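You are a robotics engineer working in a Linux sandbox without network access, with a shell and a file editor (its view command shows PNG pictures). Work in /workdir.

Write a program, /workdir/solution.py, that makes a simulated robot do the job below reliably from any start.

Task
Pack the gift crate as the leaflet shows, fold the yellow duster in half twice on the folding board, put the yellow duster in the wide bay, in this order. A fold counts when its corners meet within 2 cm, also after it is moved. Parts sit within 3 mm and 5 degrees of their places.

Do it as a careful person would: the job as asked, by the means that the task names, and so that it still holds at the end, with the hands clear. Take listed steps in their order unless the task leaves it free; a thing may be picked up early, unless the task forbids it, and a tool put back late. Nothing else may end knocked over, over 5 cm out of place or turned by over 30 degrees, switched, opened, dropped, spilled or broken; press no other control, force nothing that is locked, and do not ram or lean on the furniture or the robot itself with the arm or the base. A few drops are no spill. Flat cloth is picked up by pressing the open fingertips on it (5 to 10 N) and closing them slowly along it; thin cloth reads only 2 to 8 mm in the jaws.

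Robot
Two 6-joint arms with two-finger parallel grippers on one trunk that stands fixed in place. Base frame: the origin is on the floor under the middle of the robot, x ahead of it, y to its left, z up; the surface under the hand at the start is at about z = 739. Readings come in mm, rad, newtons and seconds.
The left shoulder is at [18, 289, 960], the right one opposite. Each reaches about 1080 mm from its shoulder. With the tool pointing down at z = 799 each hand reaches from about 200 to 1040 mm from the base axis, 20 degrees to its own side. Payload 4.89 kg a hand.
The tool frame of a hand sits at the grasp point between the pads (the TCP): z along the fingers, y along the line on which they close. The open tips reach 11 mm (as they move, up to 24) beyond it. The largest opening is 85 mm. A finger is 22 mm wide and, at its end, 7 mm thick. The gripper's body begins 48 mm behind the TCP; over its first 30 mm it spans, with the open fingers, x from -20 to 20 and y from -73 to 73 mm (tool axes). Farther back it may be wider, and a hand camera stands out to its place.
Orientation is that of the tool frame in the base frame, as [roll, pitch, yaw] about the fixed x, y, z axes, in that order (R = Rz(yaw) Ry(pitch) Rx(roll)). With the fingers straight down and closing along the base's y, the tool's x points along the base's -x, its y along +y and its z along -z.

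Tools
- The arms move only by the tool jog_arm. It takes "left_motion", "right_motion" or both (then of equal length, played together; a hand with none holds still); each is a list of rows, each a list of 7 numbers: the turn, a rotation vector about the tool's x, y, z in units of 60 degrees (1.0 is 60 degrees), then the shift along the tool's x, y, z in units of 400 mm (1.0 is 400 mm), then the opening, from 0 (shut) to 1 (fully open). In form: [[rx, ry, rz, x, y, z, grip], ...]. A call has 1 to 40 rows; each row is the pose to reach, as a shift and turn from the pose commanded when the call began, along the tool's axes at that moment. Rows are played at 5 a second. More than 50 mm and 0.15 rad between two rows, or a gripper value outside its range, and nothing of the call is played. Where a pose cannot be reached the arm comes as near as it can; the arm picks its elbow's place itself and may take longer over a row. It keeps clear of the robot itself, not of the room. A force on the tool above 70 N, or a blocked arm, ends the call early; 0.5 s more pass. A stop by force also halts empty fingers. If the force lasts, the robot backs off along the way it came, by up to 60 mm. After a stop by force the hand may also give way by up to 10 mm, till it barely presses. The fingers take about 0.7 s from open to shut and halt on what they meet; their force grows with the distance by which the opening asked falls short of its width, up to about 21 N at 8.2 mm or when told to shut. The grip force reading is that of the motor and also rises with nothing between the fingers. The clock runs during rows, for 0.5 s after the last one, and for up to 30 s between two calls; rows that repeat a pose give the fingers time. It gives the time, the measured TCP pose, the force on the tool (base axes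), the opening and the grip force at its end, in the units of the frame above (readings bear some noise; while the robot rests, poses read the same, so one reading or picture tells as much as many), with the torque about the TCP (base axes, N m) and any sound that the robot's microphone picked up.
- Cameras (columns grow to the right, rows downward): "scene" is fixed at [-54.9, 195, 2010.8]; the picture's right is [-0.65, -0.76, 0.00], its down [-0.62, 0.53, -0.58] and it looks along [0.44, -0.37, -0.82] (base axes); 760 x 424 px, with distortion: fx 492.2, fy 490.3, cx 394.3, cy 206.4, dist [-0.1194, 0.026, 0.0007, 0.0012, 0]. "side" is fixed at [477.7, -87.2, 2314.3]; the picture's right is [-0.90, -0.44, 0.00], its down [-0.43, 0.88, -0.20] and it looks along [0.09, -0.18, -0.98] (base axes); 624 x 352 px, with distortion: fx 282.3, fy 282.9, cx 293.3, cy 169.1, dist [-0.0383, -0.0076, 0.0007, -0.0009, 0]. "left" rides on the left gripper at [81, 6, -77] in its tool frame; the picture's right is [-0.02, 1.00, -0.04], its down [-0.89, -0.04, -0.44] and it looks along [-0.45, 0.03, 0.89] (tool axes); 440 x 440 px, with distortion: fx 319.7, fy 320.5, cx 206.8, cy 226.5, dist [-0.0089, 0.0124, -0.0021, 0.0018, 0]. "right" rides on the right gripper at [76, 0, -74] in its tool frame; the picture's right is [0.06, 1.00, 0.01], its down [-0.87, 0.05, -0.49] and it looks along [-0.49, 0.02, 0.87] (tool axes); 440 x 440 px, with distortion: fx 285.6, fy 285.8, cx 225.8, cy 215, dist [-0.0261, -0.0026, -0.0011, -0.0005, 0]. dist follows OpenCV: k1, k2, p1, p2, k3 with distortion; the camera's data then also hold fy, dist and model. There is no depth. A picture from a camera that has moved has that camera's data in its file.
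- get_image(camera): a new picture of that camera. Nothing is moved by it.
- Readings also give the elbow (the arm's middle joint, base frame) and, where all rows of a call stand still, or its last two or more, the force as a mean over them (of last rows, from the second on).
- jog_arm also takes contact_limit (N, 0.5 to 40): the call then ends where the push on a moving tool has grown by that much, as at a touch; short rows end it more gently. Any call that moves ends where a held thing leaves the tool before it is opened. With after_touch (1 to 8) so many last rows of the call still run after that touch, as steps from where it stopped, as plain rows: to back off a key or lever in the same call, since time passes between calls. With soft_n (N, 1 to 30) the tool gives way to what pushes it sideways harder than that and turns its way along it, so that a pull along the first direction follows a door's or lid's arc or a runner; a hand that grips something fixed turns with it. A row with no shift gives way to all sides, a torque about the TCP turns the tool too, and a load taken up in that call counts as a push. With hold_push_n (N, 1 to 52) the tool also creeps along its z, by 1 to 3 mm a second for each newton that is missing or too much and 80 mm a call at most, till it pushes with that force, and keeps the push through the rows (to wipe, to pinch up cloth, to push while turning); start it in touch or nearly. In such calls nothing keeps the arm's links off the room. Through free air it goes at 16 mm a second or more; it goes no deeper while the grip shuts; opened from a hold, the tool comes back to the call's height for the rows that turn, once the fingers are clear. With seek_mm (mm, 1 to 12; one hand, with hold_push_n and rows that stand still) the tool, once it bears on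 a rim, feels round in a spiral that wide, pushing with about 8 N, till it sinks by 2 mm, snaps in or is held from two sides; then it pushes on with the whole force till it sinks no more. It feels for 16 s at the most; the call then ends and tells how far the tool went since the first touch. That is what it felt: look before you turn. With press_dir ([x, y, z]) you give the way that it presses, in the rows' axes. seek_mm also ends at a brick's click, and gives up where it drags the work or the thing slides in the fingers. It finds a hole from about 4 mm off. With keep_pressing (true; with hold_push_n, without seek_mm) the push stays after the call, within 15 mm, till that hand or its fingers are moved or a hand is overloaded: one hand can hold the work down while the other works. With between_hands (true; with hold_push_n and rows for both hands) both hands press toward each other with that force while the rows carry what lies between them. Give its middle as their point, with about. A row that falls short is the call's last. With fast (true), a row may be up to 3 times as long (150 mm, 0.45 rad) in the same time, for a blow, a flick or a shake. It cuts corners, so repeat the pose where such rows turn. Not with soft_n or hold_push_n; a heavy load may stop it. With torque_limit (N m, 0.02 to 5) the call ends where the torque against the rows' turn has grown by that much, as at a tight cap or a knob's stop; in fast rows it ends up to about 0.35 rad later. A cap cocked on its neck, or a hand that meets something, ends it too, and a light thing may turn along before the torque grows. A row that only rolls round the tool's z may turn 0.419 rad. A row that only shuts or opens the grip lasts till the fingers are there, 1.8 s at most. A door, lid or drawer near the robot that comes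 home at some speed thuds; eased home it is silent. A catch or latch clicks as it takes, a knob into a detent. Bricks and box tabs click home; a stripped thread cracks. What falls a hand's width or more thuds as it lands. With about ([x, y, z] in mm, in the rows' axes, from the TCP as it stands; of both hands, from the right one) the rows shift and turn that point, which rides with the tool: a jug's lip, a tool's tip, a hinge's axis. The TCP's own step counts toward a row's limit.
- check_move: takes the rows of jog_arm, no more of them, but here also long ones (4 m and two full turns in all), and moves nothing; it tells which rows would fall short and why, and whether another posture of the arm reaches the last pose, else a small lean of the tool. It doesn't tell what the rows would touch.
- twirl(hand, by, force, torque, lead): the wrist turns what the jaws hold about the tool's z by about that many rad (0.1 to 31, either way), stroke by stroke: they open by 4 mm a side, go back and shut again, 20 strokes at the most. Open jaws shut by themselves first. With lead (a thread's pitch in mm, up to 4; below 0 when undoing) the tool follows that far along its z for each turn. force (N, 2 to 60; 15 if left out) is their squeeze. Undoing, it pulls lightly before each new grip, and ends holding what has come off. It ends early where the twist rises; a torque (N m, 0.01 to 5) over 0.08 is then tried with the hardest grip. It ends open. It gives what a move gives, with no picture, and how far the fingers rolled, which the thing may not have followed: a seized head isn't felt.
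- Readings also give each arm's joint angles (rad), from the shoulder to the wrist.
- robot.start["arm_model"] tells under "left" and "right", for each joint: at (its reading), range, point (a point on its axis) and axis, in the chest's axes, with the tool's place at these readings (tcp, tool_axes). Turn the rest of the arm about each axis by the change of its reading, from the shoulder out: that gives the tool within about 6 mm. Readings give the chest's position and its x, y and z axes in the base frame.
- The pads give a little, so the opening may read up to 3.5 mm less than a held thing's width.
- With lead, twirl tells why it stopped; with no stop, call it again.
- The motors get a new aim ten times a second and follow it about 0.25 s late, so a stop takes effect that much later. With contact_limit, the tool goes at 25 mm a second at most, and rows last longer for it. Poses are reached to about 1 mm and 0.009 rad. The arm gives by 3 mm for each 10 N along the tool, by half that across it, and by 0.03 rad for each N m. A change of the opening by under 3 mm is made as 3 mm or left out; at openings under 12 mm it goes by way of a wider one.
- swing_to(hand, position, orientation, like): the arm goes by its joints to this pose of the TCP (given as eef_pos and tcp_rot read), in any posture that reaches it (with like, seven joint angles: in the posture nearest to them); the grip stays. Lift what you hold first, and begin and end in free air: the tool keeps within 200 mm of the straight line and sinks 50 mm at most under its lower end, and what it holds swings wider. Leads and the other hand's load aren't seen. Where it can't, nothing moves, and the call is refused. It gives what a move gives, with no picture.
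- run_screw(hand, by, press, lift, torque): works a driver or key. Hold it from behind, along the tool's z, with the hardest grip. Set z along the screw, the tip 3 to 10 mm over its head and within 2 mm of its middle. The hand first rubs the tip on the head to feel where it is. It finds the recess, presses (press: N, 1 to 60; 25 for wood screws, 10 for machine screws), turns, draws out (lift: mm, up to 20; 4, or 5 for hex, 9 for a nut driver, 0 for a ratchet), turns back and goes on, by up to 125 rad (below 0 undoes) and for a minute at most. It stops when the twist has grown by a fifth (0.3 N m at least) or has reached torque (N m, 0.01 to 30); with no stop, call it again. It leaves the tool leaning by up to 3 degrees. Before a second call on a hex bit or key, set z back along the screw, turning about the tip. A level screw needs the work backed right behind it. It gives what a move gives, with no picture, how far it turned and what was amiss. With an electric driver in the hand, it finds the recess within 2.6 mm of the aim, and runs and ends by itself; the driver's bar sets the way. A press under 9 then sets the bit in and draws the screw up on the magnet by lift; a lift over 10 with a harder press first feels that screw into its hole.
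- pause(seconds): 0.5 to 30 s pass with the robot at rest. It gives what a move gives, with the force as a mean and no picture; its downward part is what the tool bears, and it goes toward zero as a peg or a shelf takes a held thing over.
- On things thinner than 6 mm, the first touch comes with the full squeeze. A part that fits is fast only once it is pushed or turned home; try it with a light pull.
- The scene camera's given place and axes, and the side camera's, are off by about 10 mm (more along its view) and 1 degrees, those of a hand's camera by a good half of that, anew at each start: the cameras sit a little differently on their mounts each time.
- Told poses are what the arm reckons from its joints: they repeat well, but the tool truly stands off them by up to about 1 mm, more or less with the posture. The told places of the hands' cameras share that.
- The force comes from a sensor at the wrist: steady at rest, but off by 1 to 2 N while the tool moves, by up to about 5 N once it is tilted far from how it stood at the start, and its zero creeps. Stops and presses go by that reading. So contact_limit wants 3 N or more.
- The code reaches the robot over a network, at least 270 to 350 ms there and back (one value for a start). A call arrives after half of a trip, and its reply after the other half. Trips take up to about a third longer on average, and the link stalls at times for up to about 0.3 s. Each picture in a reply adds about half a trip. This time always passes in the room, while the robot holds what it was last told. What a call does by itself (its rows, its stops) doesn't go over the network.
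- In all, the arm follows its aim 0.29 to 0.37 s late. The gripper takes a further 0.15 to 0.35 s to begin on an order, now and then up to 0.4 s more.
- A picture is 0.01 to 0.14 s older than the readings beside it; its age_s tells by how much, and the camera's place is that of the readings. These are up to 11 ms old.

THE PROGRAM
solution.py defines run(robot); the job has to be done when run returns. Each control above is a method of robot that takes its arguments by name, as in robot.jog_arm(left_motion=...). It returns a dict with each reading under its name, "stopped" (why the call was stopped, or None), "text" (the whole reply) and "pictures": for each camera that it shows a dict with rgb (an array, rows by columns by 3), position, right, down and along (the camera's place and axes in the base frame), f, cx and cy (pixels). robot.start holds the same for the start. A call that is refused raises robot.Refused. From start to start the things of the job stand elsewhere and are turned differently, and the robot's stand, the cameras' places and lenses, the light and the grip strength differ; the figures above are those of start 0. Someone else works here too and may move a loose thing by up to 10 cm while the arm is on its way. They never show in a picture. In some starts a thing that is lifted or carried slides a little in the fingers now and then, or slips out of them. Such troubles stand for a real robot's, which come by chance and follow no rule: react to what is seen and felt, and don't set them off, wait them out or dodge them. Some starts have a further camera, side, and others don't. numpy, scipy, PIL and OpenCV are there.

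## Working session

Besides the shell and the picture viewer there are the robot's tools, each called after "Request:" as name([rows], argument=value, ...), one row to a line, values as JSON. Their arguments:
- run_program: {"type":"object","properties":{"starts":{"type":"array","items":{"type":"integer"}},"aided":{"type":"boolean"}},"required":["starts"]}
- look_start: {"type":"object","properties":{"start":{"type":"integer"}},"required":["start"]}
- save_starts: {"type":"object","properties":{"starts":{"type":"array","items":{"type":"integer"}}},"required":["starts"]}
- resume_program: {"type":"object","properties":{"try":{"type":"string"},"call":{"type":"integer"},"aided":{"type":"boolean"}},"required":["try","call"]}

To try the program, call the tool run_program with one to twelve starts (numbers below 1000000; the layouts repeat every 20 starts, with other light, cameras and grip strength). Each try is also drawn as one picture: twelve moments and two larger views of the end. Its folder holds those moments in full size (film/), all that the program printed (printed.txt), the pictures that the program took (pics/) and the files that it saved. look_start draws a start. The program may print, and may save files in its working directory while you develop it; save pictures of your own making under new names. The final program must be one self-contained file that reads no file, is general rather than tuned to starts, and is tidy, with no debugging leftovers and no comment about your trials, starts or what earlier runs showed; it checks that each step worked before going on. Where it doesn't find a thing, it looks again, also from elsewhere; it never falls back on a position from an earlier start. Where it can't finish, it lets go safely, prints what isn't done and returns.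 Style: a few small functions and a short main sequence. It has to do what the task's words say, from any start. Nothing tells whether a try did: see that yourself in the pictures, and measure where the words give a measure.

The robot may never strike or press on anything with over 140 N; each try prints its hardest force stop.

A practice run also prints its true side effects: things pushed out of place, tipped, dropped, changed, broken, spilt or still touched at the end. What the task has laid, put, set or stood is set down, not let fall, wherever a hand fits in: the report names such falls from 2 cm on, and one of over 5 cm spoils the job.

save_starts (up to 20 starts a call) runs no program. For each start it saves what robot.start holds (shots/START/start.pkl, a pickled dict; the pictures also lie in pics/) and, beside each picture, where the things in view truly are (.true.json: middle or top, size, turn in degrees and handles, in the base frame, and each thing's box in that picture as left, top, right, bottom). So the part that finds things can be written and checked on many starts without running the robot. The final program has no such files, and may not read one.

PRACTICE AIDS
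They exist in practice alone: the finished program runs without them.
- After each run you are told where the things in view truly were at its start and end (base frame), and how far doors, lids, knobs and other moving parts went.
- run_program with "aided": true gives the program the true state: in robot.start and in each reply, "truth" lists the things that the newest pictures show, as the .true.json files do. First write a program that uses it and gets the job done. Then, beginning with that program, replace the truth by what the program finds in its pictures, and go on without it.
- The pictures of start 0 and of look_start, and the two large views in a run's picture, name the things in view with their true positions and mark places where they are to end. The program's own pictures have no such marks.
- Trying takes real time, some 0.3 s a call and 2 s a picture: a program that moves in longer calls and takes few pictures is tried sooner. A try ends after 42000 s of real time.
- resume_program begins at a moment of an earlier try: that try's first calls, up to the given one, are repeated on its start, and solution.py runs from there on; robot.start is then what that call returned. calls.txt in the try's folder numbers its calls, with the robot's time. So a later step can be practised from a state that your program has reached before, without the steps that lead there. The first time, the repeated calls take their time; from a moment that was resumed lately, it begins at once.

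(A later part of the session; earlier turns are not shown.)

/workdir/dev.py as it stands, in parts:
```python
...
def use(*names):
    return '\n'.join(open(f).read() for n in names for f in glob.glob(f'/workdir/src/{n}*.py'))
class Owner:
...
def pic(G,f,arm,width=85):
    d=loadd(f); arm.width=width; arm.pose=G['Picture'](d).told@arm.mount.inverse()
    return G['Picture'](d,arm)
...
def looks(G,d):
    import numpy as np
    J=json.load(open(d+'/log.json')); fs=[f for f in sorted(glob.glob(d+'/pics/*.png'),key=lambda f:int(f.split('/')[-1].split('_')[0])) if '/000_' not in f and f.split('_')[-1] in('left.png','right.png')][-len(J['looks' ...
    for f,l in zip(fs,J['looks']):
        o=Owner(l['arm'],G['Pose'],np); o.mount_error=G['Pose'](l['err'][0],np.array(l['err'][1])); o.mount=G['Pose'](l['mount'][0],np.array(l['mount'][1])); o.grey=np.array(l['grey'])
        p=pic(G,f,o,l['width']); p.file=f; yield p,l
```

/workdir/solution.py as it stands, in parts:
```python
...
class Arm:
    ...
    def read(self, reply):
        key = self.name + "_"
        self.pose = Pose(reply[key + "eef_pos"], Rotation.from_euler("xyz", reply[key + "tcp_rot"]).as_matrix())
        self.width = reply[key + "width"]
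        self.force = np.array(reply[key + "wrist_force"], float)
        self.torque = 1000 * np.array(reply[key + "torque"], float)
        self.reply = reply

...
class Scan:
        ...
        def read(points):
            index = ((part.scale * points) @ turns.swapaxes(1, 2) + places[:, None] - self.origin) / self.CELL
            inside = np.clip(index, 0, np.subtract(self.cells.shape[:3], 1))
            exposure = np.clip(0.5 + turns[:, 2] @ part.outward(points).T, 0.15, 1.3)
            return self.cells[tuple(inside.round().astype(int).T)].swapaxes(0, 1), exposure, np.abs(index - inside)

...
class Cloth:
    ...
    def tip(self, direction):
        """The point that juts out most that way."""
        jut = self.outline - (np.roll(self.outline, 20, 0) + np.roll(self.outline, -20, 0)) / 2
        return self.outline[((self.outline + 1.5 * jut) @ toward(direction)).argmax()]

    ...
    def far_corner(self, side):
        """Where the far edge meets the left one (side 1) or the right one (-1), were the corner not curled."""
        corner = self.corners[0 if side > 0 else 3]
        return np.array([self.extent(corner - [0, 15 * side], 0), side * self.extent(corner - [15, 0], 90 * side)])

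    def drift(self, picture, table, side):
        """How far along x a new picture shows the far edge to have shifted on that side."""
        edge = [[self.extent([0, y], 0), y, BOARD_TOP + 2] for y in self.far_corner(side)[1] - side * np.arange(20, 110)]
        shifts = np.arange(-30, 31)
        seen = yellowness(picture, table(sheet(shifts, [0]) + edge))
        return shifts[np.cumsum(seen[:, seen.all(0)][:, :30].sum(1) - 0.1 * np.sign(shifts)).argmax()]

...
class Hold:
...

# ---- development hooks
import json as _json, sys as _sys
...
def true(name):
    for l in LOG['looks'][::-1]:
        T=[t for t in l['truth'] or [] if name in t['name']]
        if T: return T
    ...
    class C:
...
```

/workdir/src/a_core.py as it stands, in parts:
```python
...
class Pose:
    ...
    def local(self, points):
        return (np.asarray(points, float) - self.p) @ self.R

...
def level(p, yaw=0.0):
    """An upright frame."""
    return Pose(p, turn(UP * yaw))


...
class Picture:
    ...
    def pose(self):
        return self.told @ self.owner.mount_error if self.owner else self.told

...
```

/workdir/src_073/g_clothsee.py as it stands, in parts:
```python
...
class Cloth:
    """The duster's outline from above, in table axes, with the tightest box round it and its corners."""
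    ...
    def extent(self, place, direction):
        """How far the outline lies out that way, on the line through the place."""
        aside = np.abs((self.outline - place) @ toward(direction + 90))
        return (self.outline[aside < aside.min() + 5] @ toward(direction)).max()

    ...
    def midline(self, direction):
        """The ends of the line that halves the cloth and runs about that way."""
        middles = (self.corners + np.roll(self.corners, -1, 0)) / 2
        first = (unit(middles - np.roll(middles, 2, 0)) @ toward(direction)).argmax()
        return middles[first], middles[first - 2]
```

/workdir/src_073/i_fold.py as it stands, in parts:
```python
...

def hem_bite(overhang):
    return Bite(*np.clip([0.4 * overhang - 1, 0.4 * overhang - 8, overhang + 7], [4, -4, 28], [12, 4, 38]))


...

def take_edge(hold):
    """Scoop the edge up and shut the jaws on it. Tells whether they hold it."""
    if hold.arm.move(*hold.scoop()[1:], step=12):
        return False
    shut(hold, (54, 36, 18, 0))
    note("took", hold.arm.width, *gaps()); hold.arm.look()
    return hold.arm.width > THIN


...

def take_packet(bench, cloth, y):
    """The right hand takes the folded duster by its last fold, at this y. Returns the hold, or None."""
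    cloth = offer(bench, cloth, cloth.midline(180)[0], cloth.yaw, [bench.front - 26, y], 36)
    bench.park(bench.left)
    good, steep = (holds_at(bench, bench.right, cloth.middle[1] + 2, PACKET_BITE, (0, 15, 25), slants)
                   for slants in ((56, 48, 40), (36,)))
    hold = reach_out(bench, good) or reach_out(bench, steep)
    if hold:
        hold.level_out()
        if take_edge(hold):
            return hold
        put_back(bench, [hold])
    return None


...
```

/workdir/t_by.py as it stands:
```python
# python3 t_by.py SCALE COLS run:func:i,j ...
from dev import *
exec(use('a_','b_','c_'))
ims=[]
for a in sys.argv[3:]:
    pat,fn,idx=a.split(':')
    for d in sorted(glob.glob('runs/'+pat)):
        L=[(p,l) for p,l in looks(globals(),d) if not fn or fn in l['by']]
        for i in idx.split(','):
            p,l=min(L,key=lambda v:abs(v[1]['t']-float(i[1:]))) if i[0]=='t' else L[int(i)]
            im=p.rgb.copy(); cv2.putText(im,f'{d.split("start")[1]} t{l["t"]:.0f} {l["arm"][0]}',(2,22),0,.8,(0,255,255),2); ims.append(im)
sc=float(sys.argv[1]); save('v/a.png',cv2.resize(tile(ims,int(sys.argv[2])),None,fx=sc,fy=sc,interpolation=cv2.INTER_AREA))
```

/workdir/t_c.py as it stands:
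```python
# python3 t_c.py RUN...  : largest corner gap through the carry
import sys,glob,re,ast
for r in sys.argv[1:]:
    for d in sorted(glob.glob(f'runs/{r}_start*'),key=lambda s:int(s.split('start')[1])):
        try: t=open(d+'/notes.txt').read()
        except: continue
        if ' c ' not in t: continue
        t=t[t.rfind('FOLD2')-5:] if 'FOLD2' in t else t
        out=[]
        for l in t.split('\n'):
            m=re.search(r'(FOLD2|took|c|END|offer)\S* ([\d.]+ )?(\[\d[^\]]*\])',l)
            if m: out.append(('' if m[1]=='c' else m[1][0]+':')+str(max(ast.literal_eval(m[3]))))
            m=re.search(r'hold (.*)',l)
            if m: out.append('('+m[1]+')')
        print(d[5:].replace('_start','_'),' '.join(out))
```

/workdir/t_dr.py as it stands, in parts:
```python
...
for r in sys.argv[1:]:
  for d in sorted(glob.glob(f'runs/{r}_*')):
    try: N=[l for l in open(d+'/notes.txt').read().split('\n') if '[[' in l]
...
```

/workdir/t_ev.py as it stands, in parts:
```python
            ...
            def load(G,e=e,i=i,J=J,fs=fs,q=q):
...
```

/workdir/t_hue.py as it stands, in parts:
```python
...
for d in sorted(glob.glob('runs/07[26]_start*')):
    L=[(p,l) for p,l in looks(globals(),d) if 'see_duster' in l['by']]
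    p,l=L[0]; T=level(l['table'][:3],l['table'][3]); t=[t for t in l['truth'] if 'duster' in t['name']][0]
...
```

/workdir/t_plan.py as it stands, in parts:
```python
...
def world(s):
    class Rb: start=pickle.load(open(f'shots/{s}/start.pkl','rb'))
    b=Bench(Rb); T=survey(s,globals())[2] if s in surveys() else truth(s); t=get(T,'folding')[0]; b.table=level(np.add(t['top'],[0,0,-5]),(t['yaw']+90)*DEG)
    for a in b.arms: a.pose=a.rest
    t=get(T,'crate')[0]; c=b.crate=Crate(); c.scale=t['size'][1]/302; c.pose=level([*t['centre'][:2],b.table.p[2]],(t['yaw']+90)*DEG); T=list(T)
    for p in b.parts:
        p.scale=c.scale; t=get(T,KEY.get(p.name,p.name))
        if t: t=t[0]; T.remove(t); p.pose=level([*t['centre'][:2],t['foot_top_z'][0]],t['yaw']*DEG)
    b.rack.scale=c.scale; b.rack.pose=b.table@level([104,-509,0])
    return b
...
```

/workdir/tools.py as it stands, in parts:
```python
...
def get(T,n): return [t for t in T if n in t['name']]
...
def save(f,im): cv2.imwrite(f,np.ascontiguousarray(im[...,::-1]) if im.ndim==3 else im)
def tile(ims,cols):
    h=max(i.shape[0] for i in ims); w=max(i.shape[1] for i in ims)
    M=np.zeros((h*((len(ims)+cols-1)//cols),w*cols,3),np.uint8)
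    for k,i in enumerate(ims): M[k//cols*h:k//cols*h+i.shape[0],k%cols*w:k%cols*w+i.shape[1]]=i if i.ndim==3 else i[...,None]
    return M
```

View /workdir/v/a.png

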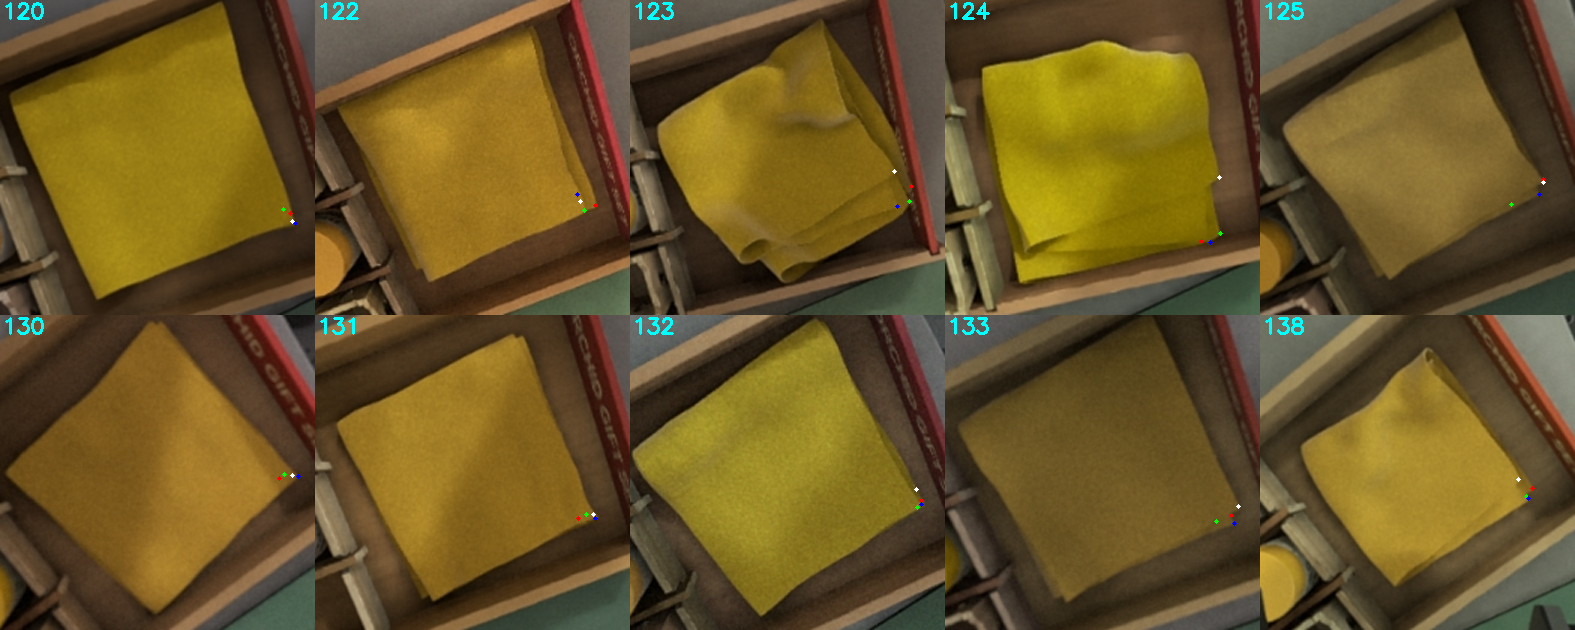

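```bash
cd /workdir
python3 - <<'E'
from dev import *
exec(use('a_','b_','c_','g_'))
ims=[]
for s in (123,124,138,130,125,120,122,131,132,133):
    L=list(looks(globals(),f'runs/076_start{s}'))
    p,l=[x for x in L if 'take_packet' in x[1]['by'] and 'see_duster' in x[1]['by']][-1]; T=level(l['table'][:3],l['table'][3]); c=Cloth(p,T)
    q,m=[x for x in L if 'pat' in x[1]['by']][-1]; c0=Cloth(q,T)
    print(s,'size',c0.size.round(),'near',-c.extent(c.middle,180).round(),'far',c.extent(c.middle,0).round(),'overhang',(-204.5-c.extent(c.middle,0)+np.linalg.norm(np.subtract(*c0.midline(0)))).round(),'yaw',round(c.yaw),'cam',T.local(p.pose.p).round(),[t for t in l['truth'] if 'duster' in t['name']][0].get('foot_top_z',[0])[0]-T.p[2].round())
    p,l=[x for x in L if 'take_edge' in x[1]['by']][-1]
    im=cv2.resize(p.rgb[130:340,115:325],None,fx=1.5,fy=1.5,interpolation=cv2.INTER_CUBIC)
    cv2.putText(im,str(s)+' w%.1f'%l['width'],(2,18),0,.7,(0,255,255),2); ims.append(im)
save('v/a.png',tile(ims,5))
E
```

```text
123 size [131. 136.] near -225.0 far -102.0 overhang 22.0 yaw 2 cam [-84. -14. 390.] -746.0
124 size [135. 136.] near -224.0 far -100.0 overhang 23.0 yaw -3 cam [-83. -22. 397.] -734.0
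138 size [133. 136.] near -223.0 far -102.0 overhang 25.0 yaw 0 cam [-90. -35. 410.] -745.0
130 size [134. 135.] near -217.0 far -99.0 overhang 23.0 yaw -1 cam [-80. -24. 388.] -737.0
125 size [135. 139.] near -228.0 far -101.0 overhang 20.0 yaw 3 cam [-82. -25. 395.] -734.0
120 size [140. 137.] near -229.0 far -97.0 overhang 26.0 yaw -1 cam [-93. -10. 416.] -738.0
122 size [137. 138.] near -228.0 far -95.0 overhang 19.0 yaw -1 cam [-91. -37. 401.] -739.0
131 size [135. 134.] near -223.0 far -101.0 overhang 26.0 yaw -2 cam [-94. -17. 395.] -732.0
132 size [133. 142.] near -234.0 far -104.0 overhang 27.0 yaw 0 cam [-87. -28. 393.] -736.0
133 size [138. 139.] near -226.0 far -99.0 overhang 25.0 yaw -1 cam [-79. -10. 399.] -747.0
```

View /workdir/v/a.png

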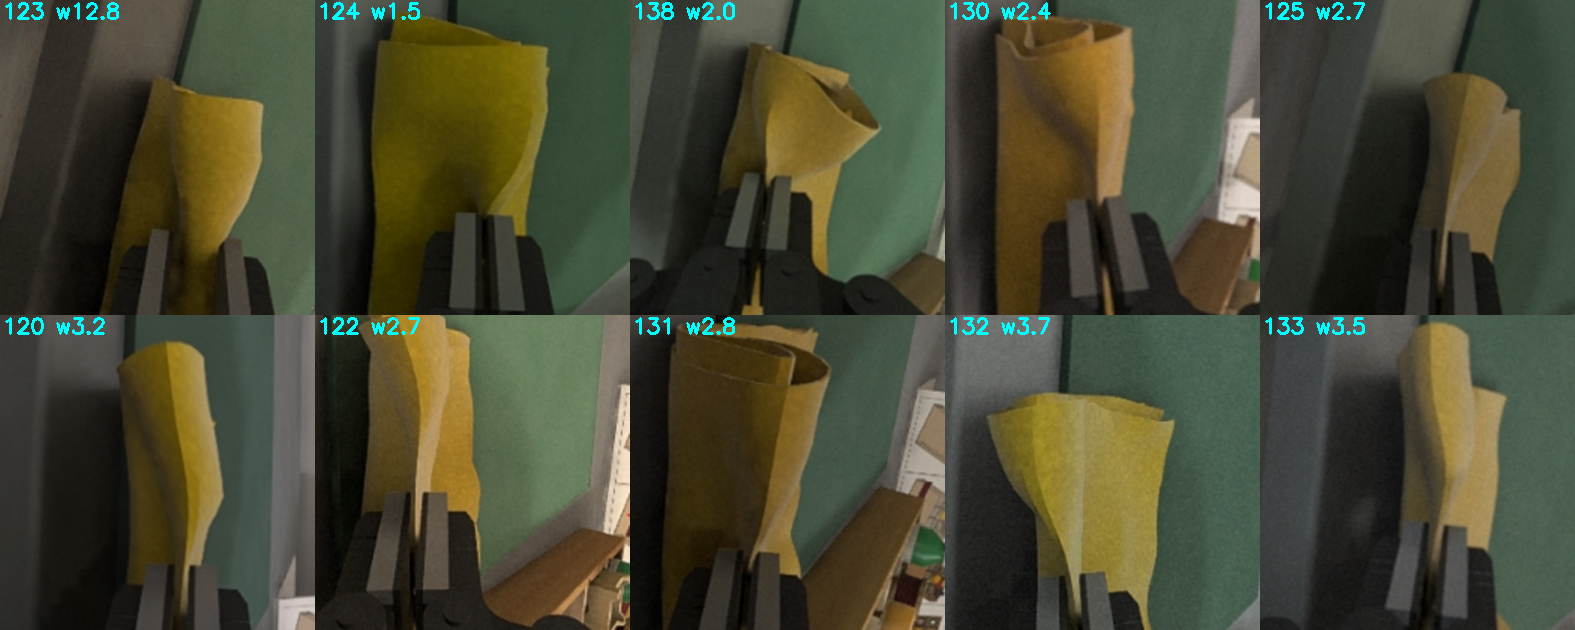

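```bash
cd /workdir; python3 t_c.py 073 | cut -c1-260; python3 t_c.py 072; python3 csum.py 072 | sed 's/.*FOLD2/FOLD2/; s/{[^}]*}/!/g'; python3 csum.py 073 | sed 's/:.*FOLD2/ FOLD2/; s/{[^}]*}/!/g'; cat ex30.py; grep -n "PACKET_BITE =" src_073/*.py
```

```text
072_34 F:13 (right -70 25 15 48 21) t:11 12 12 12 12 12 11 12 12 12 21 32 8 9 E:9
072_35 F:11 (right -73 25 15 48 -14) t:11 10 11 10 11 11 11 12 10 11 11 11 5 5 E:5
072_36 F:15 (right -75 0 0 48 -12) t:34 36 36 37 38 38 39 38 39 38 38 38 38 39 E:39
072_39 F:18 (right -72 25 0 56 -19) t:17 17 17 16 16 16 16 17 16 14 14 13 13 14 E:14
072_41 F:15 (right -69 25 0 56 -29) t:15 15 15 14 15 15 14 14 15 15 17 16 16 16 E:16
072_44 F:23 (right -74 15 0 40 -3) t:27 32 31 32 30 27 28 27 30 37 45 23 29 29 E:29
072_45 F:14 (right -75 25 15 40 38) t:19 33 35 36 36 37 39 38 40 41 36 31 33 32 E:32
072_49 F:13 (right -69 25 15 40 43) t:13 13 13 13 13 13 13 12 13 14 17 13 12 11 E:12
072_50 F:11 (right -70 15 15 48 -6) t:12 19 19 19 18 18 19 18 20 20 27 28 27 28 E:26
072_62 F:9 (right -67 25 0 30 50) t:18 35 35 37 37 38 37 37 46 46 50 47 36 41 E:39
072_73 F:11 (right -72 25 0 48 112) t:12 11 12 13 13 13 13 16 17 18 25 15 14 14 E:14
072_83 F:21 (right -74 25 15 40 3) t:21 20 19 19 15 16 17 16 14 15 19 17 27 22 E:22
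FOLD2=13 w2.4(11) END=9 t1057
FOLD2=11 w3.2(11) END=5 t1178
FOLD2=15 w2.2(34) END=39* t1024
FOLD2=18 w2.9(17) END=14 t1092
FOLD2=15 w2.9(15) END=16 t1061
FOLD2=23* w2.3(27) END=29* t1459
FOLD2=14 w2.8(19) END=32* t1163
FOLD2=13 w2.4(13) END=12 t1077
FOLD2=11 w2.2(12) END=26* t1089
FOLD2=9 w2.9(18) END=39* t1180
FOLD2=11 w3.1(12) END=14 t1248
FOLD2=21* w3.2(21) END=22* t1102
51 FOLD2=9 TRIAL ('shallow', 0, CRASH run>offer>slide>see_duster>see_duster>__init__ Failed('the duster is not to be seen on the folding board')
52 FOLD2=10 TRIAL ('deep', 25, ! ! ! ! ! TRIAL ('fulcflat', 25, ! ! ! TRIAL ('shallow', 25, ! TRIAL ('fulchigh', 25, ! ! ! ! ! TRIAL ('deepflat', 25, TRIAL ('fulc', 25, TRIAL ('deep', 25,
54 FOLD2=11 ! ! ! TRIAL ('shallow', 25, TRIAL ('fulchigh', 25, ! ! TRIAL ('deepflat', 25, CRASH run>see_duster>see_duster>__init__ Failed('the duster is not to be seen on the folding board')
56 FOLD2=16 ! TRIAL ('deepflat', 0, TRIAL ('fulc', 0, TRIAL ('deep', 0, TRIAL ('fulcflat', 0, TRIAL ('shallow', 0,
58 FOLD2=17 TRIAL ('deepflat', 25, CRASH run>offer>slide>see_duster>see_duster>__init__ Failed('the duster is not to be seen on the folding board')
64 FOLD2=6 ! ! ! TRIAL ('deepflat', 15, TRIAL ('fulc', 15, CRASH run>foothold Failed('the duster offers the fingertips no place on the board')
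65 FOLD2=28* ! TRIAL ('deepflat', 25, TRIAL ('fulc', 25, TRIAL ('deep', 25, TRIAL ('fulcflat', 25,
68 FOLD2=10 ! TRIAL ('shallow', 25, TRIAL ('fulchigh', 25, CRASH run>foothold Failed('the duster offers the fingertips no place on the board')
69 FOLD2=29* ! ! ! TRIAL ('deepflat', 25, TRIAL ('fulc', 25, TRIAL ('deep', 25, TRIAL ('fulcflat', 25,
70 FOLD2=22* TRIAL ('deep', 15, CRASH run>offer>slide>see_duster>see_duster>__init__ Failed('the duster is not to be seen on the folding board')
82 FOLD2=11 TRIAL ('deep', 15, ! ! ! ! ! ! ! TRIAL ('fulcflat', 15, ! ! ! ! ! ! ! TRIAL ('shallow', 15, CRASH run>see_duster>see_duster>__init__ Failed('the duster is not to be seen on the folding board')
103 FOLD2=11 TRIAL ('deep', 25, CRASH run>offer>slide>see_duster>see_duster>__init__ Failed('the duster is not to be seen on the folding board')

def flattest(h,out,ht,most=70):
    return max([s for s in range(h.slant,most+1,2) if h.room(h.pose([h.bench.front-out,h.place[1]],ht,s,72,0,h.skew),72)>max(14,min(h.room(p,72) for p in h.stops())-6)] or [h.slant])
def variant(h,v):
    s=h.slant
    if v=='deep': return [(72,4.5,-20,s),(72,4,2,s),(72,-14,26,s)],[(w,-14,26,s) for w in (54,36,18,0)]
    if v=='deepflat':
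        f=flattest(h,-14,26); return [(72,4.5,-20,s),(72,4,2,flattest(h,4,2)),(72,-14,26,f)],[(w,-14,26,f) for w in (54,36,18,0)]
    if v=='shallow':
        f=flattest(h,0,16); return [(72,4.5,-20,s),(72,4,2,flattest(h,4,2)),(72,0,16,f)],[(w,0,16,f) for w in (54,36,18,0)]
    if v in('fulc','fulcflat','fulchigh'):
        ex,ez=(-2,4) if v!='fulchigh' else (-10,18)
        f=s if v=='fulc' else flattest(h,ex+14,ez-14); c,n=np.cos(f*DEG),np.sin(f*DEG)
        return [(72,6,-20,s),(72,ex+22*c,ez-22*n,f)],[(w,ex+min(w,22)*c,ez-min(w,22)*n,f) for w in (54,36,22,13,0)]
VS=['deep','fulcflat','shallow','fulchigh','deepflat','fulc']
@guarded
def run(robot):
    b=Bench(robot); take_stock(b); keep(b); cloth=fold_duster(b); R=b.right
    k0=int(b.left.picture.focal[0]*1000)%6
    for k in range(9):
        v=VS[(k0+k)%6]; over=20 if v=='shallow' else 26 if 'deep' in v else 23
        cloth=offer(b,cloth,cloth.midline(180)[0],cloth.yaw,[b.front-over,-72],36); c0=corners()
        b.park(b.left)
        good,steep=(holds_at(b,R,cloth.middle[1]+2,PACKET_BITE,(0,15,25),sl) for sl in ((56,48,40),(36,)))
        h=reach_out(b,good) or reach_out(b,steep)
        way,cl=variant(h,v); P=lambda w,o,z,s:h.pose([b.front-o,h.place[1]],z,s,w,0,h.skew)
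        R.move(*h.scoop()[1:3],*[P(*q) for q in way],step=12); c1=corners(); STATE['tag']=v; R.look()
        for q in cl: insist({R:[P(*q)]},q[0],step=5)
        c2=corners(); R.look(); w=R.width; h.place[0]=b.front-cl[-1][1]
        insist({R:[h.pose(h.place,64,32)]},step=10); c3=corners()
        note('TRIAL',repr((v,h.lean,h.skew,h.slant,cl[-1][3],w,[c.round(1).tolist() for c in (c0,c1,c2,c3)])))
        insist({R:[h.pose(h.place+[20,0],16,32)]},step=10); insist({R:[R.pose]},18)
        insist({R:[h.pose(h.place+[-22,0],50,32,18)]},step=8); insist({R:[b.aloft(R.pose,80)]}); b.park(R)
        cloth=see_duster(b,[-80,-40])
        e=cloth.midline(0)[0]; cloth=slide(b,[(cloth.foothold(e-[22,0],0,70),0),([20,-50],0)],62,12)
        if max(gaps()[0])>55: break
src_073/i_fold.py:15:PACKET_BITE = Bite(-15, 29, 22)  # lifted till it lies along the pads, lest they shift its layers
```

```bash
cd /workdir; python3 t_dr.py 073; python3 - <<'E'
import numpy as np
for d in '072_start44 072_start83 073_start65 073_start69 073_start70'.split():
    for l in open(f'runs/{d}/notes.txt'):
        if 'FOLD' in l: c=np.array(eval(l[l.index('[['):])); print(d,l.split()[1],(c-c[0]*[1,1,0]).tolist())
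E
```

```text
fold 1 24 cols: drift .2 .5 .8 1 end | err xyz | top-far0
 mean [-1.25 -0.46  0.38  3.21  3.08  1.08  3.5   2.5   4.62]
 sd   [2.82 3.14 4.04 6.87 6.87 5.94 6.07 2.97 6.1 ]
  side 0 [2.67 4.   3.08 6.58] [6.6  4.6  3.48 5.09]
  side 1 [-0.5   3.    1.92  2.67] [4.68 7.21 2.22 6.39]
  pred from 1 [1.82 3.92] res 3.8
  pred from 2 [1.57 2.49] res 2.6
    073_54 1 [ 1.  4.  8. 20. 20. -8. -9.  6. 12.]
    073_56 0 [ 0.  0.  1.  2.  2.  6. -1. 11.  8.]
    073_65 0 [-5. -2. -1.  0.  0. 11.  6.  0. 12.]
    073_65 1 [-1. -1. -1.  0.  0. 11. 15.  3. 12.]
    073_69 0 [ 0.  2.  7. 11. 10.  1. 12.  1. 13.]
    073_69 1 [ 0.  0.  0.  1.  1. -3. 16.  7. -2.]
    073_70 0 [-8. -8. -8. -8. -8. 16. 12.  0.  8.]
fold 2 12 cols: drift .2 .5 .8 1 end | err xyz | top-far0
 mean [-2.79 -2.46 -2.21  1.79  1.75  3.67  2.62  2.67  5.71]
 sd   [2.7  2.64 2.68 4.34 4.46 6.8  3.86 2.3  8.16]
  side 0 [3.67 2.62 2.67 5.71] [6.8  3.86 2.3  8.16]
  pred from 1 [1.37 5.11] res 2.6
  pred from 2 [1.35 4.73] res 2.6
    073_56 0 [ 0.   0.   0.   9.   9.5 11.   6.   1.  20.5]
    073_65 0 [ -3.   -2.   -1.    6.    6.  -13.    4.5   4.   -7. ]
    073_69 0 [-3.  -2.5 -2.5  0.5  0.5 13.   4.5  1.5 13.5]
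    073_70 0 [-4.  -4.  -4.  -0.5 -0.5  6.  12.5  0.5  6. ]
072_start44 FOLD1 [[0, 0, 8], [0, -11, 4], [10, -272, 6], [16, -264, 6]]
072_start44 FOLD2 [[0, 0, 6], [-18, 1, 14], [1, -10, 6], [-5, -7, 6]]
072_start83 FOLD1 [[0, 0, 0], [2, -262, 5], [13, -262, 6], [-1, -1, 1]]
072_start83 FOLD2 [[0, 0, 7], [-16, -11, 5], [-16, -1, 7], [4, -3, 6]]
073_start65 FOLD1 [[0, 0, 10], [-11, -15, 7], [-6, -267, 7], [5, -261, 7]]
073_start65 FOLD2 [[0, 0, 7], [-24, -12, 15], [3, -16, 7], [-1, -5, 7]]
073_start69 FOLD1 [[0, 0, 11], [3, -16, 4], [22, -273, 6], [23, -261, 7]]
073_start69 FOLD2 [[0, 0, 6], [-21, 4, 10], [-18, -4, 6], [-29, -1, 7]]
073_start70 FOLD1 [[0, 0, 6], [16, 12, 6], [12, 270, 7], [15, 259, 6]]
073_start70 FOLD2 [[0, 0, 6], [-11, 13, 6], [8, 16, 6], [-7, 22, 7]]
```

```bash
cd /workdir && grep -n "def looks" -A12 dev.py; head -c 600 runs/076_start125/calls.txt; tail -n 3 runs/076_start125/calls.txt | cut -c1-300; ls runs/076_start125; grep -n "Corner(" src_073/i_fold.py; grep -n "def landing" -A6 src_073/i_fold.py
```

```text
44:def looks(G,d):
45-    import numpy as np
46-    J=json.load(open(d+'/log.json')); fs=[f for f in sorted(glob.glob(d+'/pics/*.png'),key=lambda f:int(f.split('/')[-1].split('_')[0])) if '/000_' not in f and f.split('_')[-1] in('left.png','right.png')][-len(J['looks']):]
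47-    for f,l in zip(fs,J['looks']):
48-        o=Owner(l['arm'],G['Pose'],np); o.mount_error=G['Pose'](l['err'][0],np.array(l['err'][1])); o.mount=G['Pose'](l['mount'][0],np.array(l['mount'][1])); o.grey=np.array(l['grey'])
49-        p=pic(G,f,o,l['width']); p.file=f; yield p,l
1 1.4 s jog_arm
2 1.8 s get_image
3 4.7 s jog_arm
4 7.7 s jog_arm
5 8.0 s get_image
6 10.1 s jog_arm
7 10.4 s get_image
8 12.5 s jog_arm
9 12.8 s get_image
10 15.2 s jog_arm
11 15.5 s get_image
12 17.6 s jog_arm
13 17.9 s get_image
14 20.1 s jog_arm
15 20.4 s get_image
16 22.9 s jog_arm
17 23.2 s get_image
18 25.5 s jog_arm
19 25.8 s get_image
20 28.1 s jog_arm
21 28.4 s get_image
22 30.5 s jog_arm
23 30.8 s get_image
24 32.9 s jog_arm
25 33.2 s get_image
26 36.5 s jog_arm
27 39.8 s jog_arm
28 40.1 s get_image
29 42.2 s jog_arm
30 42.5 s get_image
31 44.6 s jog_arm
32 44.9 s get_image
33 47.0 655 1267.2 s jog_arm
656 1269.3 s jog_arm
657 1269.6 s get_image
calls.txt
events.json
film
film.png
log.json
notes.txt
pics
printed.txt
solution.py
state.pkl
255:    corners = {bench.right: Corner(-1, 34, (-7, -3)), bench.left: Corner(1, 34, (-11, 2))}
285:        if fold(bench, turn_strip(bench, cloth, y), y, {arm: Corner(1, 54, (-3, -2))}, overhang):
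211:def landing(bench, cloth, hold, corner, picture=None):
212-    """Where the jaws must come down for their corner to meet the far one; the picture shows what has shifted."""
213-    drift = cloth.drift(picture, bench.table, corner.side) if picture else 0
214-    near, far = near_corner(bench, cloth, corner.side), cloth.far_corner(corner.side)
215-    return far + [2 * drift, (far - near)[1] / 4] + corner.aim - (hold.place - near) * [1, -1]
216-
217-
```

```bash
cd /workdir && cat > t_dec.py <<'E'
from dev import *
import numpy as np,re
np.set_printoptions(precision=1,suppress=True,linewidth=200)
rows=[]
for r in sys.argv[1:]:
  for d in sorted(glob.glob(f'runs/{r}_*')):
    G={}; src=open(d+'/solution.py').read(); exec(src[:src.index('# ---- development')],G)
    N=[l for l in open(d+'/notes.txt').read().split('\n')]; C=lambda l:np.array(eval(l[l.index('[['):]),float)
    if not any('FOLD1' in l for l in N): continue
    J=json.load(open(d+'/log.json'))['looks']; fs=[f for f in sorted(glob.glob(d+'/pics/*.png'),key=lambda f:int(f.split('/')[-1].split('_')[0])) if '/000_' not in f and f.split('_')[-1] in('left.png','right.png')][-len(J):]
    def look(t,by,arm=None):
        f,l=[(f,l) for f,l in zip(fs,J) if l['t']<t+1 and by in l['by'] and arm in(None,l['arm'])][-1]
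        o=Owner(l['arm'],G['Pose'],np); o.mount_error=G['Pose'](l['err'][0],np.array(l['err'][1])); o.mount=G['Pose'](l['mount'][0],np.array(l['mount'][1])); o.grey=np.array(l['grey']); return pic(G,f,o,l['width']),l
    for i,l in enumerate(N):
        if ' FOLD' not in l: continue
        f=int(l.split()[1][-1]); j=max(k for k in range(i) if ' over ' in N[k]); t=lambda l:float(l.split()[0]); fl=[x for x in N[:i] if ' FLAT ' in x][-1]
        p,lk=look(t(N[j]),'see_duster'); T=G['level'](lk['table'][:3],lk['table'][3]); hid=[G['Box'](T,[-300,-500,0],[300,-178,50])]; cl=G['Cloth'](p,T,hid); c0=C(N[j]); e=C(l)
        class B: front=float(fl.split()[3]); duster=np.sqrt(G['Cloth'](look(t(fl),'see_duster')[0],T,hid).area)-2
        P={x.split()[2]:C(x) for x in N[j:i] if x.split()[1]=='p'}; far=np.argsort(-c0[:,0])[:2]; near=np.argsort(c0[:,0])[:2]
        for h in [x.split() for x in N[j:i] if x.split()[1]=='hold']:
            side=1 if f==2 or h[2]=='left' else -1; k=side>0
            a,b=([far[np.argsort(c0[far,1])[int(k)]]],[near[np.argsort(c0[near,1])[int(k)]]]) if f==1 else (far,near)
            q,_=look(t(l),'turn_over',h[2]); tip=T.local(q.owner.pose([-min(int(h[4])/2,9),0,23.8])); dr=cl.drift(q,T,side)
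            q,_=look(t(l),'take_edge',h[2]); pl=T.local(q.owner.pose([-min(int(h[4])/2,9),0,23.8]))
            rows.append(dict(d=d[5:],f=f,arm=h[2],side=side,lean=int(h[4]),skew=int(h[5]),slant=int(h[6]),far=cl.far_corner(side),near=G['near_corner'](B,cl,side),far0=c0[a].mean(0),near0=c0[b].mean(0),place=pl,tip=tip,dr=dr,duster=B.duster,front=B.front,
               top={s:P[s][b].mean(0) for s in P},bot={s:P[s][a].mean(0) for s in P},te=e[b].mean(0),be=e[a].mean(0),hy=int(h[3])))
pickle.dump(rows,open(f'cal/dec_{sys.argv[1]}.pkl','wb'))
E
export OMP_NUM_THREADS=1; (python3 t_dec.py 072 & python3 t_dec.py 073; wait; python3 t_dec.py 076); grep -h -A5 "^def landing" runs/072_start34/solution.py runs/073_start51/solution.py | grep return; grep -h "Corner(" runs/072_start34/solution.py runs/073_start51/solution.py
cat > t_dec2.py <<'E'
import pickle,sys,numpy as np
np.set_printoptions(precision=1,suppress=True,linewidth=200)
R=[r for k in sys.argv[1:] for r in pickle.load(open(f'cal/dec_{k}.pkl','rb'))]
Q={'far est-true':lambda r:r['far']-r['far0'][:2],'near est-true y':lambda r:r['near'][1:]-r['near0'][1],'bite est':lambda r:r['place'][:2]-r['near'],'corner-tip@.5':lambda r:r['top']['0.5']-r['tip'],
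 'dr est - true.5':lambda r:np.array([r['dr']-r['bot']['0.5'][0]+r['far0'][0]]),'bot .5-0':lambda r:(r['bot']['0.5']-r['far0'])[:2],'bot end-.5':lambda r:(r['be']-r['bot']['0.5'])[:2],'top end-p1':lambda r:r['te']-r['top']['1'],'err@1':lambda r:r['top']['1']-r['bot']['1'],'err':lambda r:r['te']-r['be'],'duster':lambda r:np.array([r['duster']])}
if __name__=='__main__':
  for f,arm in((1,'right'),(1,'left'),(2,'right'),(2,'left')):
    S=[r for r in R if (r['f'],r['arm'])==(f,arm)]; E=np.array([Q['err'](r) for r in S]); print('==',f,arm,len(S))
    for k,g in Q.items():
        V=np.array([g(r) for r in S]); print('  %-17s'%k,V.mean(0),V.std(0),'corr',*['%.2f'%np.corrcoef(V[:,i],E[:,i if 'y' not in k else 1])[0,1] for i in range(min(2,V.shape[1]))])
E
python3 t_dec2.py 072 073 076
```

```text
    return cloth.far_corner(corner.side) + [2 * drift, 0] + corner.aim - inset * [1, -1]
    return cloth.far_corner(corner.side) + [2 * drift, 0] + corner.aim - inset * [1, -1]
    corners = {bench.right: Corner(-1, 34, (-7, 0)), bench.left: Corner(1, 34, (-12, 4))}
        if fold(bench, turn_strip(bench, cloth, y), y, {arm: Corner(1, 54, (-1, 0))}, overhang):
    corners = {bench.right: Corner(-1, 34, (-7, 0)), bench.left: Corner(1, 34, (-12, 4))}
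        if fold(bench, turn_strip(bench, cloth, y), y, {arm: Corner(1, 54, (-1, 0))}, overhang):
== 1 right 34
  far est-true      [ 3.6 -2.2] [3.7 2. ] corr 0.15 0.10
  near est-true y   [-5.9] [2.8] corr -0.38
  bite est          [12.1 34. ] [3.2 0.3] corr -0.45 -0.22
  corner-tip@.5     [ -4.4 -26.9  11.7] [3.4 4.7 4.9] corr 0.57 0.58
  dr est - true.5   [4.3] [4.] corr 0.26
  bot .5-0          [ 0.2 -1.2] [2.8 2.8] corr -0.30 -0.40
  bot end-.5        [ 7.7 -1.5] [7.2 1.7] corr -0.47 -0.32
  top end-p1        [ 10.3  -2.  -23.1] [8.3 3.5 6.7] corr -0.21 0.17
  err@1             [-8.6  6.1 26.6] [12.4  5.5  6.7] corr 0.79 0.78
  err               [0.7 4.6 3.9] [8.  4.9 3.3] corr 1.00 1.00
  duster            [261.7] [1.8] corr 0.27
== 1 left 34
  far est-true      [4.3 3.8] [2.2 3.3] corr 0.24 0.60
  near est-true y   [1.6] [2.4] corr -0.23
  bite est          [ 10.9 -33.9] [2.6 0.4] corr 0.13 0.16
  corner-tip@.5     [-4.4 29.9 11.9] [2.3 3.8 5.2] corr 0.12 0.20
  dr est - true.5   [3.7] [2.1] corr 0.34
  bot .5-0          [-1.3  0.1] [4.2 2.7] corr -0.03 -0.29
  bot end-.5        [3.  2.1] [4.  2.6] corr -0.31 -0.54
  top end-p1        [  8.9   2.1 -24.6] [4.6 3.5 8. ] corr 0.30 0.25
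  err@1             [-8.4  1.5 26.8] [5.8 6.  5.8] corr 0.65 0.84
  err               [0.2 2.7 2.7] [4.9 5.9 3.9] corr 1.00 1.00
  duster            [261.7] [1.8] corr 0.14
== 2 right 14
  far est-true      [2.9 4.5] [1.6 2.2] corr -0.04 0.69
  near est-true y   [2.5] [1.9] corr -0.38
  bite est          [ 12.3 -53.9] [1.1 0.4] corr -0.36 0.48
  corner-tip@.5     [-3.3 52.  12.4] [4.  1.7 2.4] corr 0.20 0.10
  dr est - true.5   [2.4] [2.2] corr 0.61
  bot .5-0          [-3.1  1. ] [3.3 1.2] corr 0.52 -0.10
  bot end-.5        [5.2 0.1] [3.  0.9] corr -0.25 -0.33
  top end-p1        [  6.3   2.  -20.4] [3.2 1.3 1.9] corr 0.15 0.24
  err@1             [-1.7  0.8 21.8] [6.1 2.7 2.3] corr 0.88 0.92
  err               [4.3 2.4 2. ] [6.  2.8 1.2] corr 1.00 1.00
  duster            [261.2] [1.7] corr 0.09
== 2 left 20
  far est-true      [3.9 3.8] [1.6 2.5] corr 0.30 0.64
  near est-true y   [2.] [2.1] corr -0.38
  bite est          [ 11.9 -54. ] [1.8 0.4] corr -0.59 0.01
  corner-tip@.5     [-2.7 51.5 12. ] [3.3 2.3 2.1] corr -0.36 0.54
  dr est - true.5   [1.9] [2.] corr 0.24
  bot .5-0          [-1.1  0. ] [1.7 0.4] corr 0.13 -0.04
  bot end-.5        [ 5.5 -0.3] [3.8 1.6] corr -0.31 -0.50
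  top end-p1        [  5.3   1.4 -19.1] [3.3 1.1 3.9] corr 0.59 0.34
  err@1             [-1.4  1.4 21.1] [4.7 4.  4.1] corr 0.82 0.97
  err               [3.8 2.4 3. ] [5.8 4.5 2.1] corr 1.00 1.00
  duster            [262.2] [1.8] corr -0.12
```

```bash
cd /workdir
cat > t_dec3.py <<'E'
from t_dec2 import *
def reg(S,y,F):
    A=np.array([[f(r) for f in F.values()] for r in S],float); m=A.mean(0); A=np.c_[A-m,np.ones(len(S))]; Y=np.array([y(r) for r in S]); w=np.linalg.lstsq(A,Y,rcond=None)[0]; s=np.sqrt(((Y-A@w)**2).sum()/(len(S)-len(w))); se=s*np.sqrt(np.diag(np.linalg.pinv(A.T@A)))
    print('  sd %.1f -> %.1f  c %.1f '%(Y.std(),s,w[-1]),*['%s(%.0f) %.2f±%.2f'%x for x in zip(F,m,w,se)])
ex=lambda r:Q['err'](r)[0]; ey=lambda r:Q['err'](r)[1]
if __name__=='__main__':
  for nm,S in (('1R',[r for r in R if (r['f'],r['arm'])==(1,'right')]),('1L',[r for r in R if (r['f'],r['arm'])==(1,'left')]),('2',[r for r in R if r['f']==2])):
    print(nm); new=lambda r:r['d'][:3]>='076'
    reg(S,ex,dict(bite=lambda r:r['place'][0]-r['near'][0],dr=lambda r:r['dr'],lean=lambda r:r['lean'],slant=lambda r:r['slant'],dy=lambda r:r['far'][1]-r['near'][1]))
    reg(S,ex,dict(farerr=lambda r:r['far'][0]-r['far0'][0],bite=lambda r:r['place'][0]-r['near'][0],dr=lambda r:r['dr'],tdr=lambda r:r['bot']['0.5'][0]-r['far0'][0],zc=lambda r:r['top']['0.5'][2]-r['tip'][2],xc=lambda r:r['top']['0.5'][0]-r['tip'][0]))
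    reg(S,ey,dict(dy=lambda r:r['far'][1]-r['near'][1],lean=lambda r:r['lean'],skew=lambda r:r['skew'],new=new,dr=lambda r:r['dr']))
    reg(S,ey,dict(farerr=lambda r:r['far'][1]-r['far0'][1],yc=lambda r:r['top']['0.5'][1]-r['tip'][1],tdr=lambda r:r['bot']['0.5'][1]-r['far0'][1],dy=lambda r:r['far'][1]-r['near'][1],new=new))
E
python3 t_dec3.py 072 073 076
```

```text
1R
  sd 8.0 -> 6.7  c 0.7  bite(12) -1.37±0.45 dr(4) 0.71±0.33 lean(24) -0.14±0.08 slant(45) -0.04±0.19 dy(-1) 0.17±0.17
  sd 8.0 -> 6.0  c 0.7  farerr(4) 0.62±0.52 bite(12) -0.81±0.48 dr(4) 1.09±0.45 tdr(0) -1.32±0.52 zc(12) 0.26±0.22 xc(-4) 0.62±0.38
  sd 4.9 -> 5.0  c 4.6  dy(-1) -0.22±0.12 lean(24) -0.03±0.08 skew(11) -0.06±0.10 new(0) -2.04±2.02 dr(4) 0.05±0.22
  sd 4.9 -> 3.4  c 4.6  farerr(-2) 1.13±0.36 yc(-27) 0.53±0.13 tdr(-1) -0.95±0.26 dy(-1) -0.12±0.08 new(0) -1.92±1.38
1L
  sd 4.9 -> 5.1  c 0.2  bite(11) 0.44±0.42 dr(2) 0.19±0.21 lean(47) -0.20±0.21 slant(56) 0.00±nan dy(-3) -0.13±0.16
  sd 4.9 -> 4.0  c 0.2  farerr(4) 0.99±0.39 bite(11) -0.04±0.29 dr(2) 1.24±0.38 tdr(-1) -1.38±0.40 zc(12) 0.55±0.19 xc(-4) 0.59±0.42
  sd 5.9 -> 6.1  c 2.7  dy(-3) -0.21±0.16 lean(47) -1.02±0.72 skew(4) 0.44±0.36 new(0) -3.40±2.57 dr(2) 0.06±0.25
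  sd 5.9 -> 4.7  c 2.7  farerr(4) 0.88±0.26 yc(30) 0.31±0.23 tdr(0) -0.73±0.33 dy(-3) -0.12±0.12 new(0) -2.46±1.95
2
  sd 5.9 -> 4.6  c 4.0  bite(12) -1.91±0.52 dr(0) 0.91±0.28 lean(38) 0.01±0.06 slant(51) -0.24±0.15 dy(0) -0.02±0.21
  sd 5.9 -> 4.2  c 4.0  farerr(3) 0.14±0.51 bite(12) -1.97±0.52 dr(0) 1.13±0.38 tdr(-2) -0.42±0.48 zc(12) 1.03±0.41 xc(-3) -0.28±0.24
  sd 3.9 -> 3.8  c 2.4  dy(0) 0.42±0.17 lean(38) -0.03±0.04 skew(7) -0.05±0.08 new(0) -1.31±1.43 dr(0) 0.15±0.22
  sd 3.9 -> 1.5  c 2.4  farerr(4) 1.21±0.11 yc(52) 0.82±0.12 tdr(0) -1.09±0.28 dy(0) 0.33±0.07 new(0) -2.29±0.59/workdir/t_dec3.py:3: RuntimeWarning: invalid value encountered in sqrt
  A=np.array([[f(r) for f in F.values()] for r in S],float); m=A.mean(0); A=np.c_[A-m,np.ones(len(S))]; Y=np.array([y(r) for r in S]); w=np.linalg.lstsq(A,Y,rcond=None)[0]; s=np.sqrt(((Y-A@w)**2).sum()/(len(S)-len(w))); se=s*np.sqrt(np.diag(np.linalg.pinv(A.T@A)))
```

```bash
cd /workdir && python3 t_by.py 0.6 6 '076_start12[035]:turn_over:0,1,-1' '076_start13[023]:turn_over:0,1,-1'
```

```text
(no output)
```

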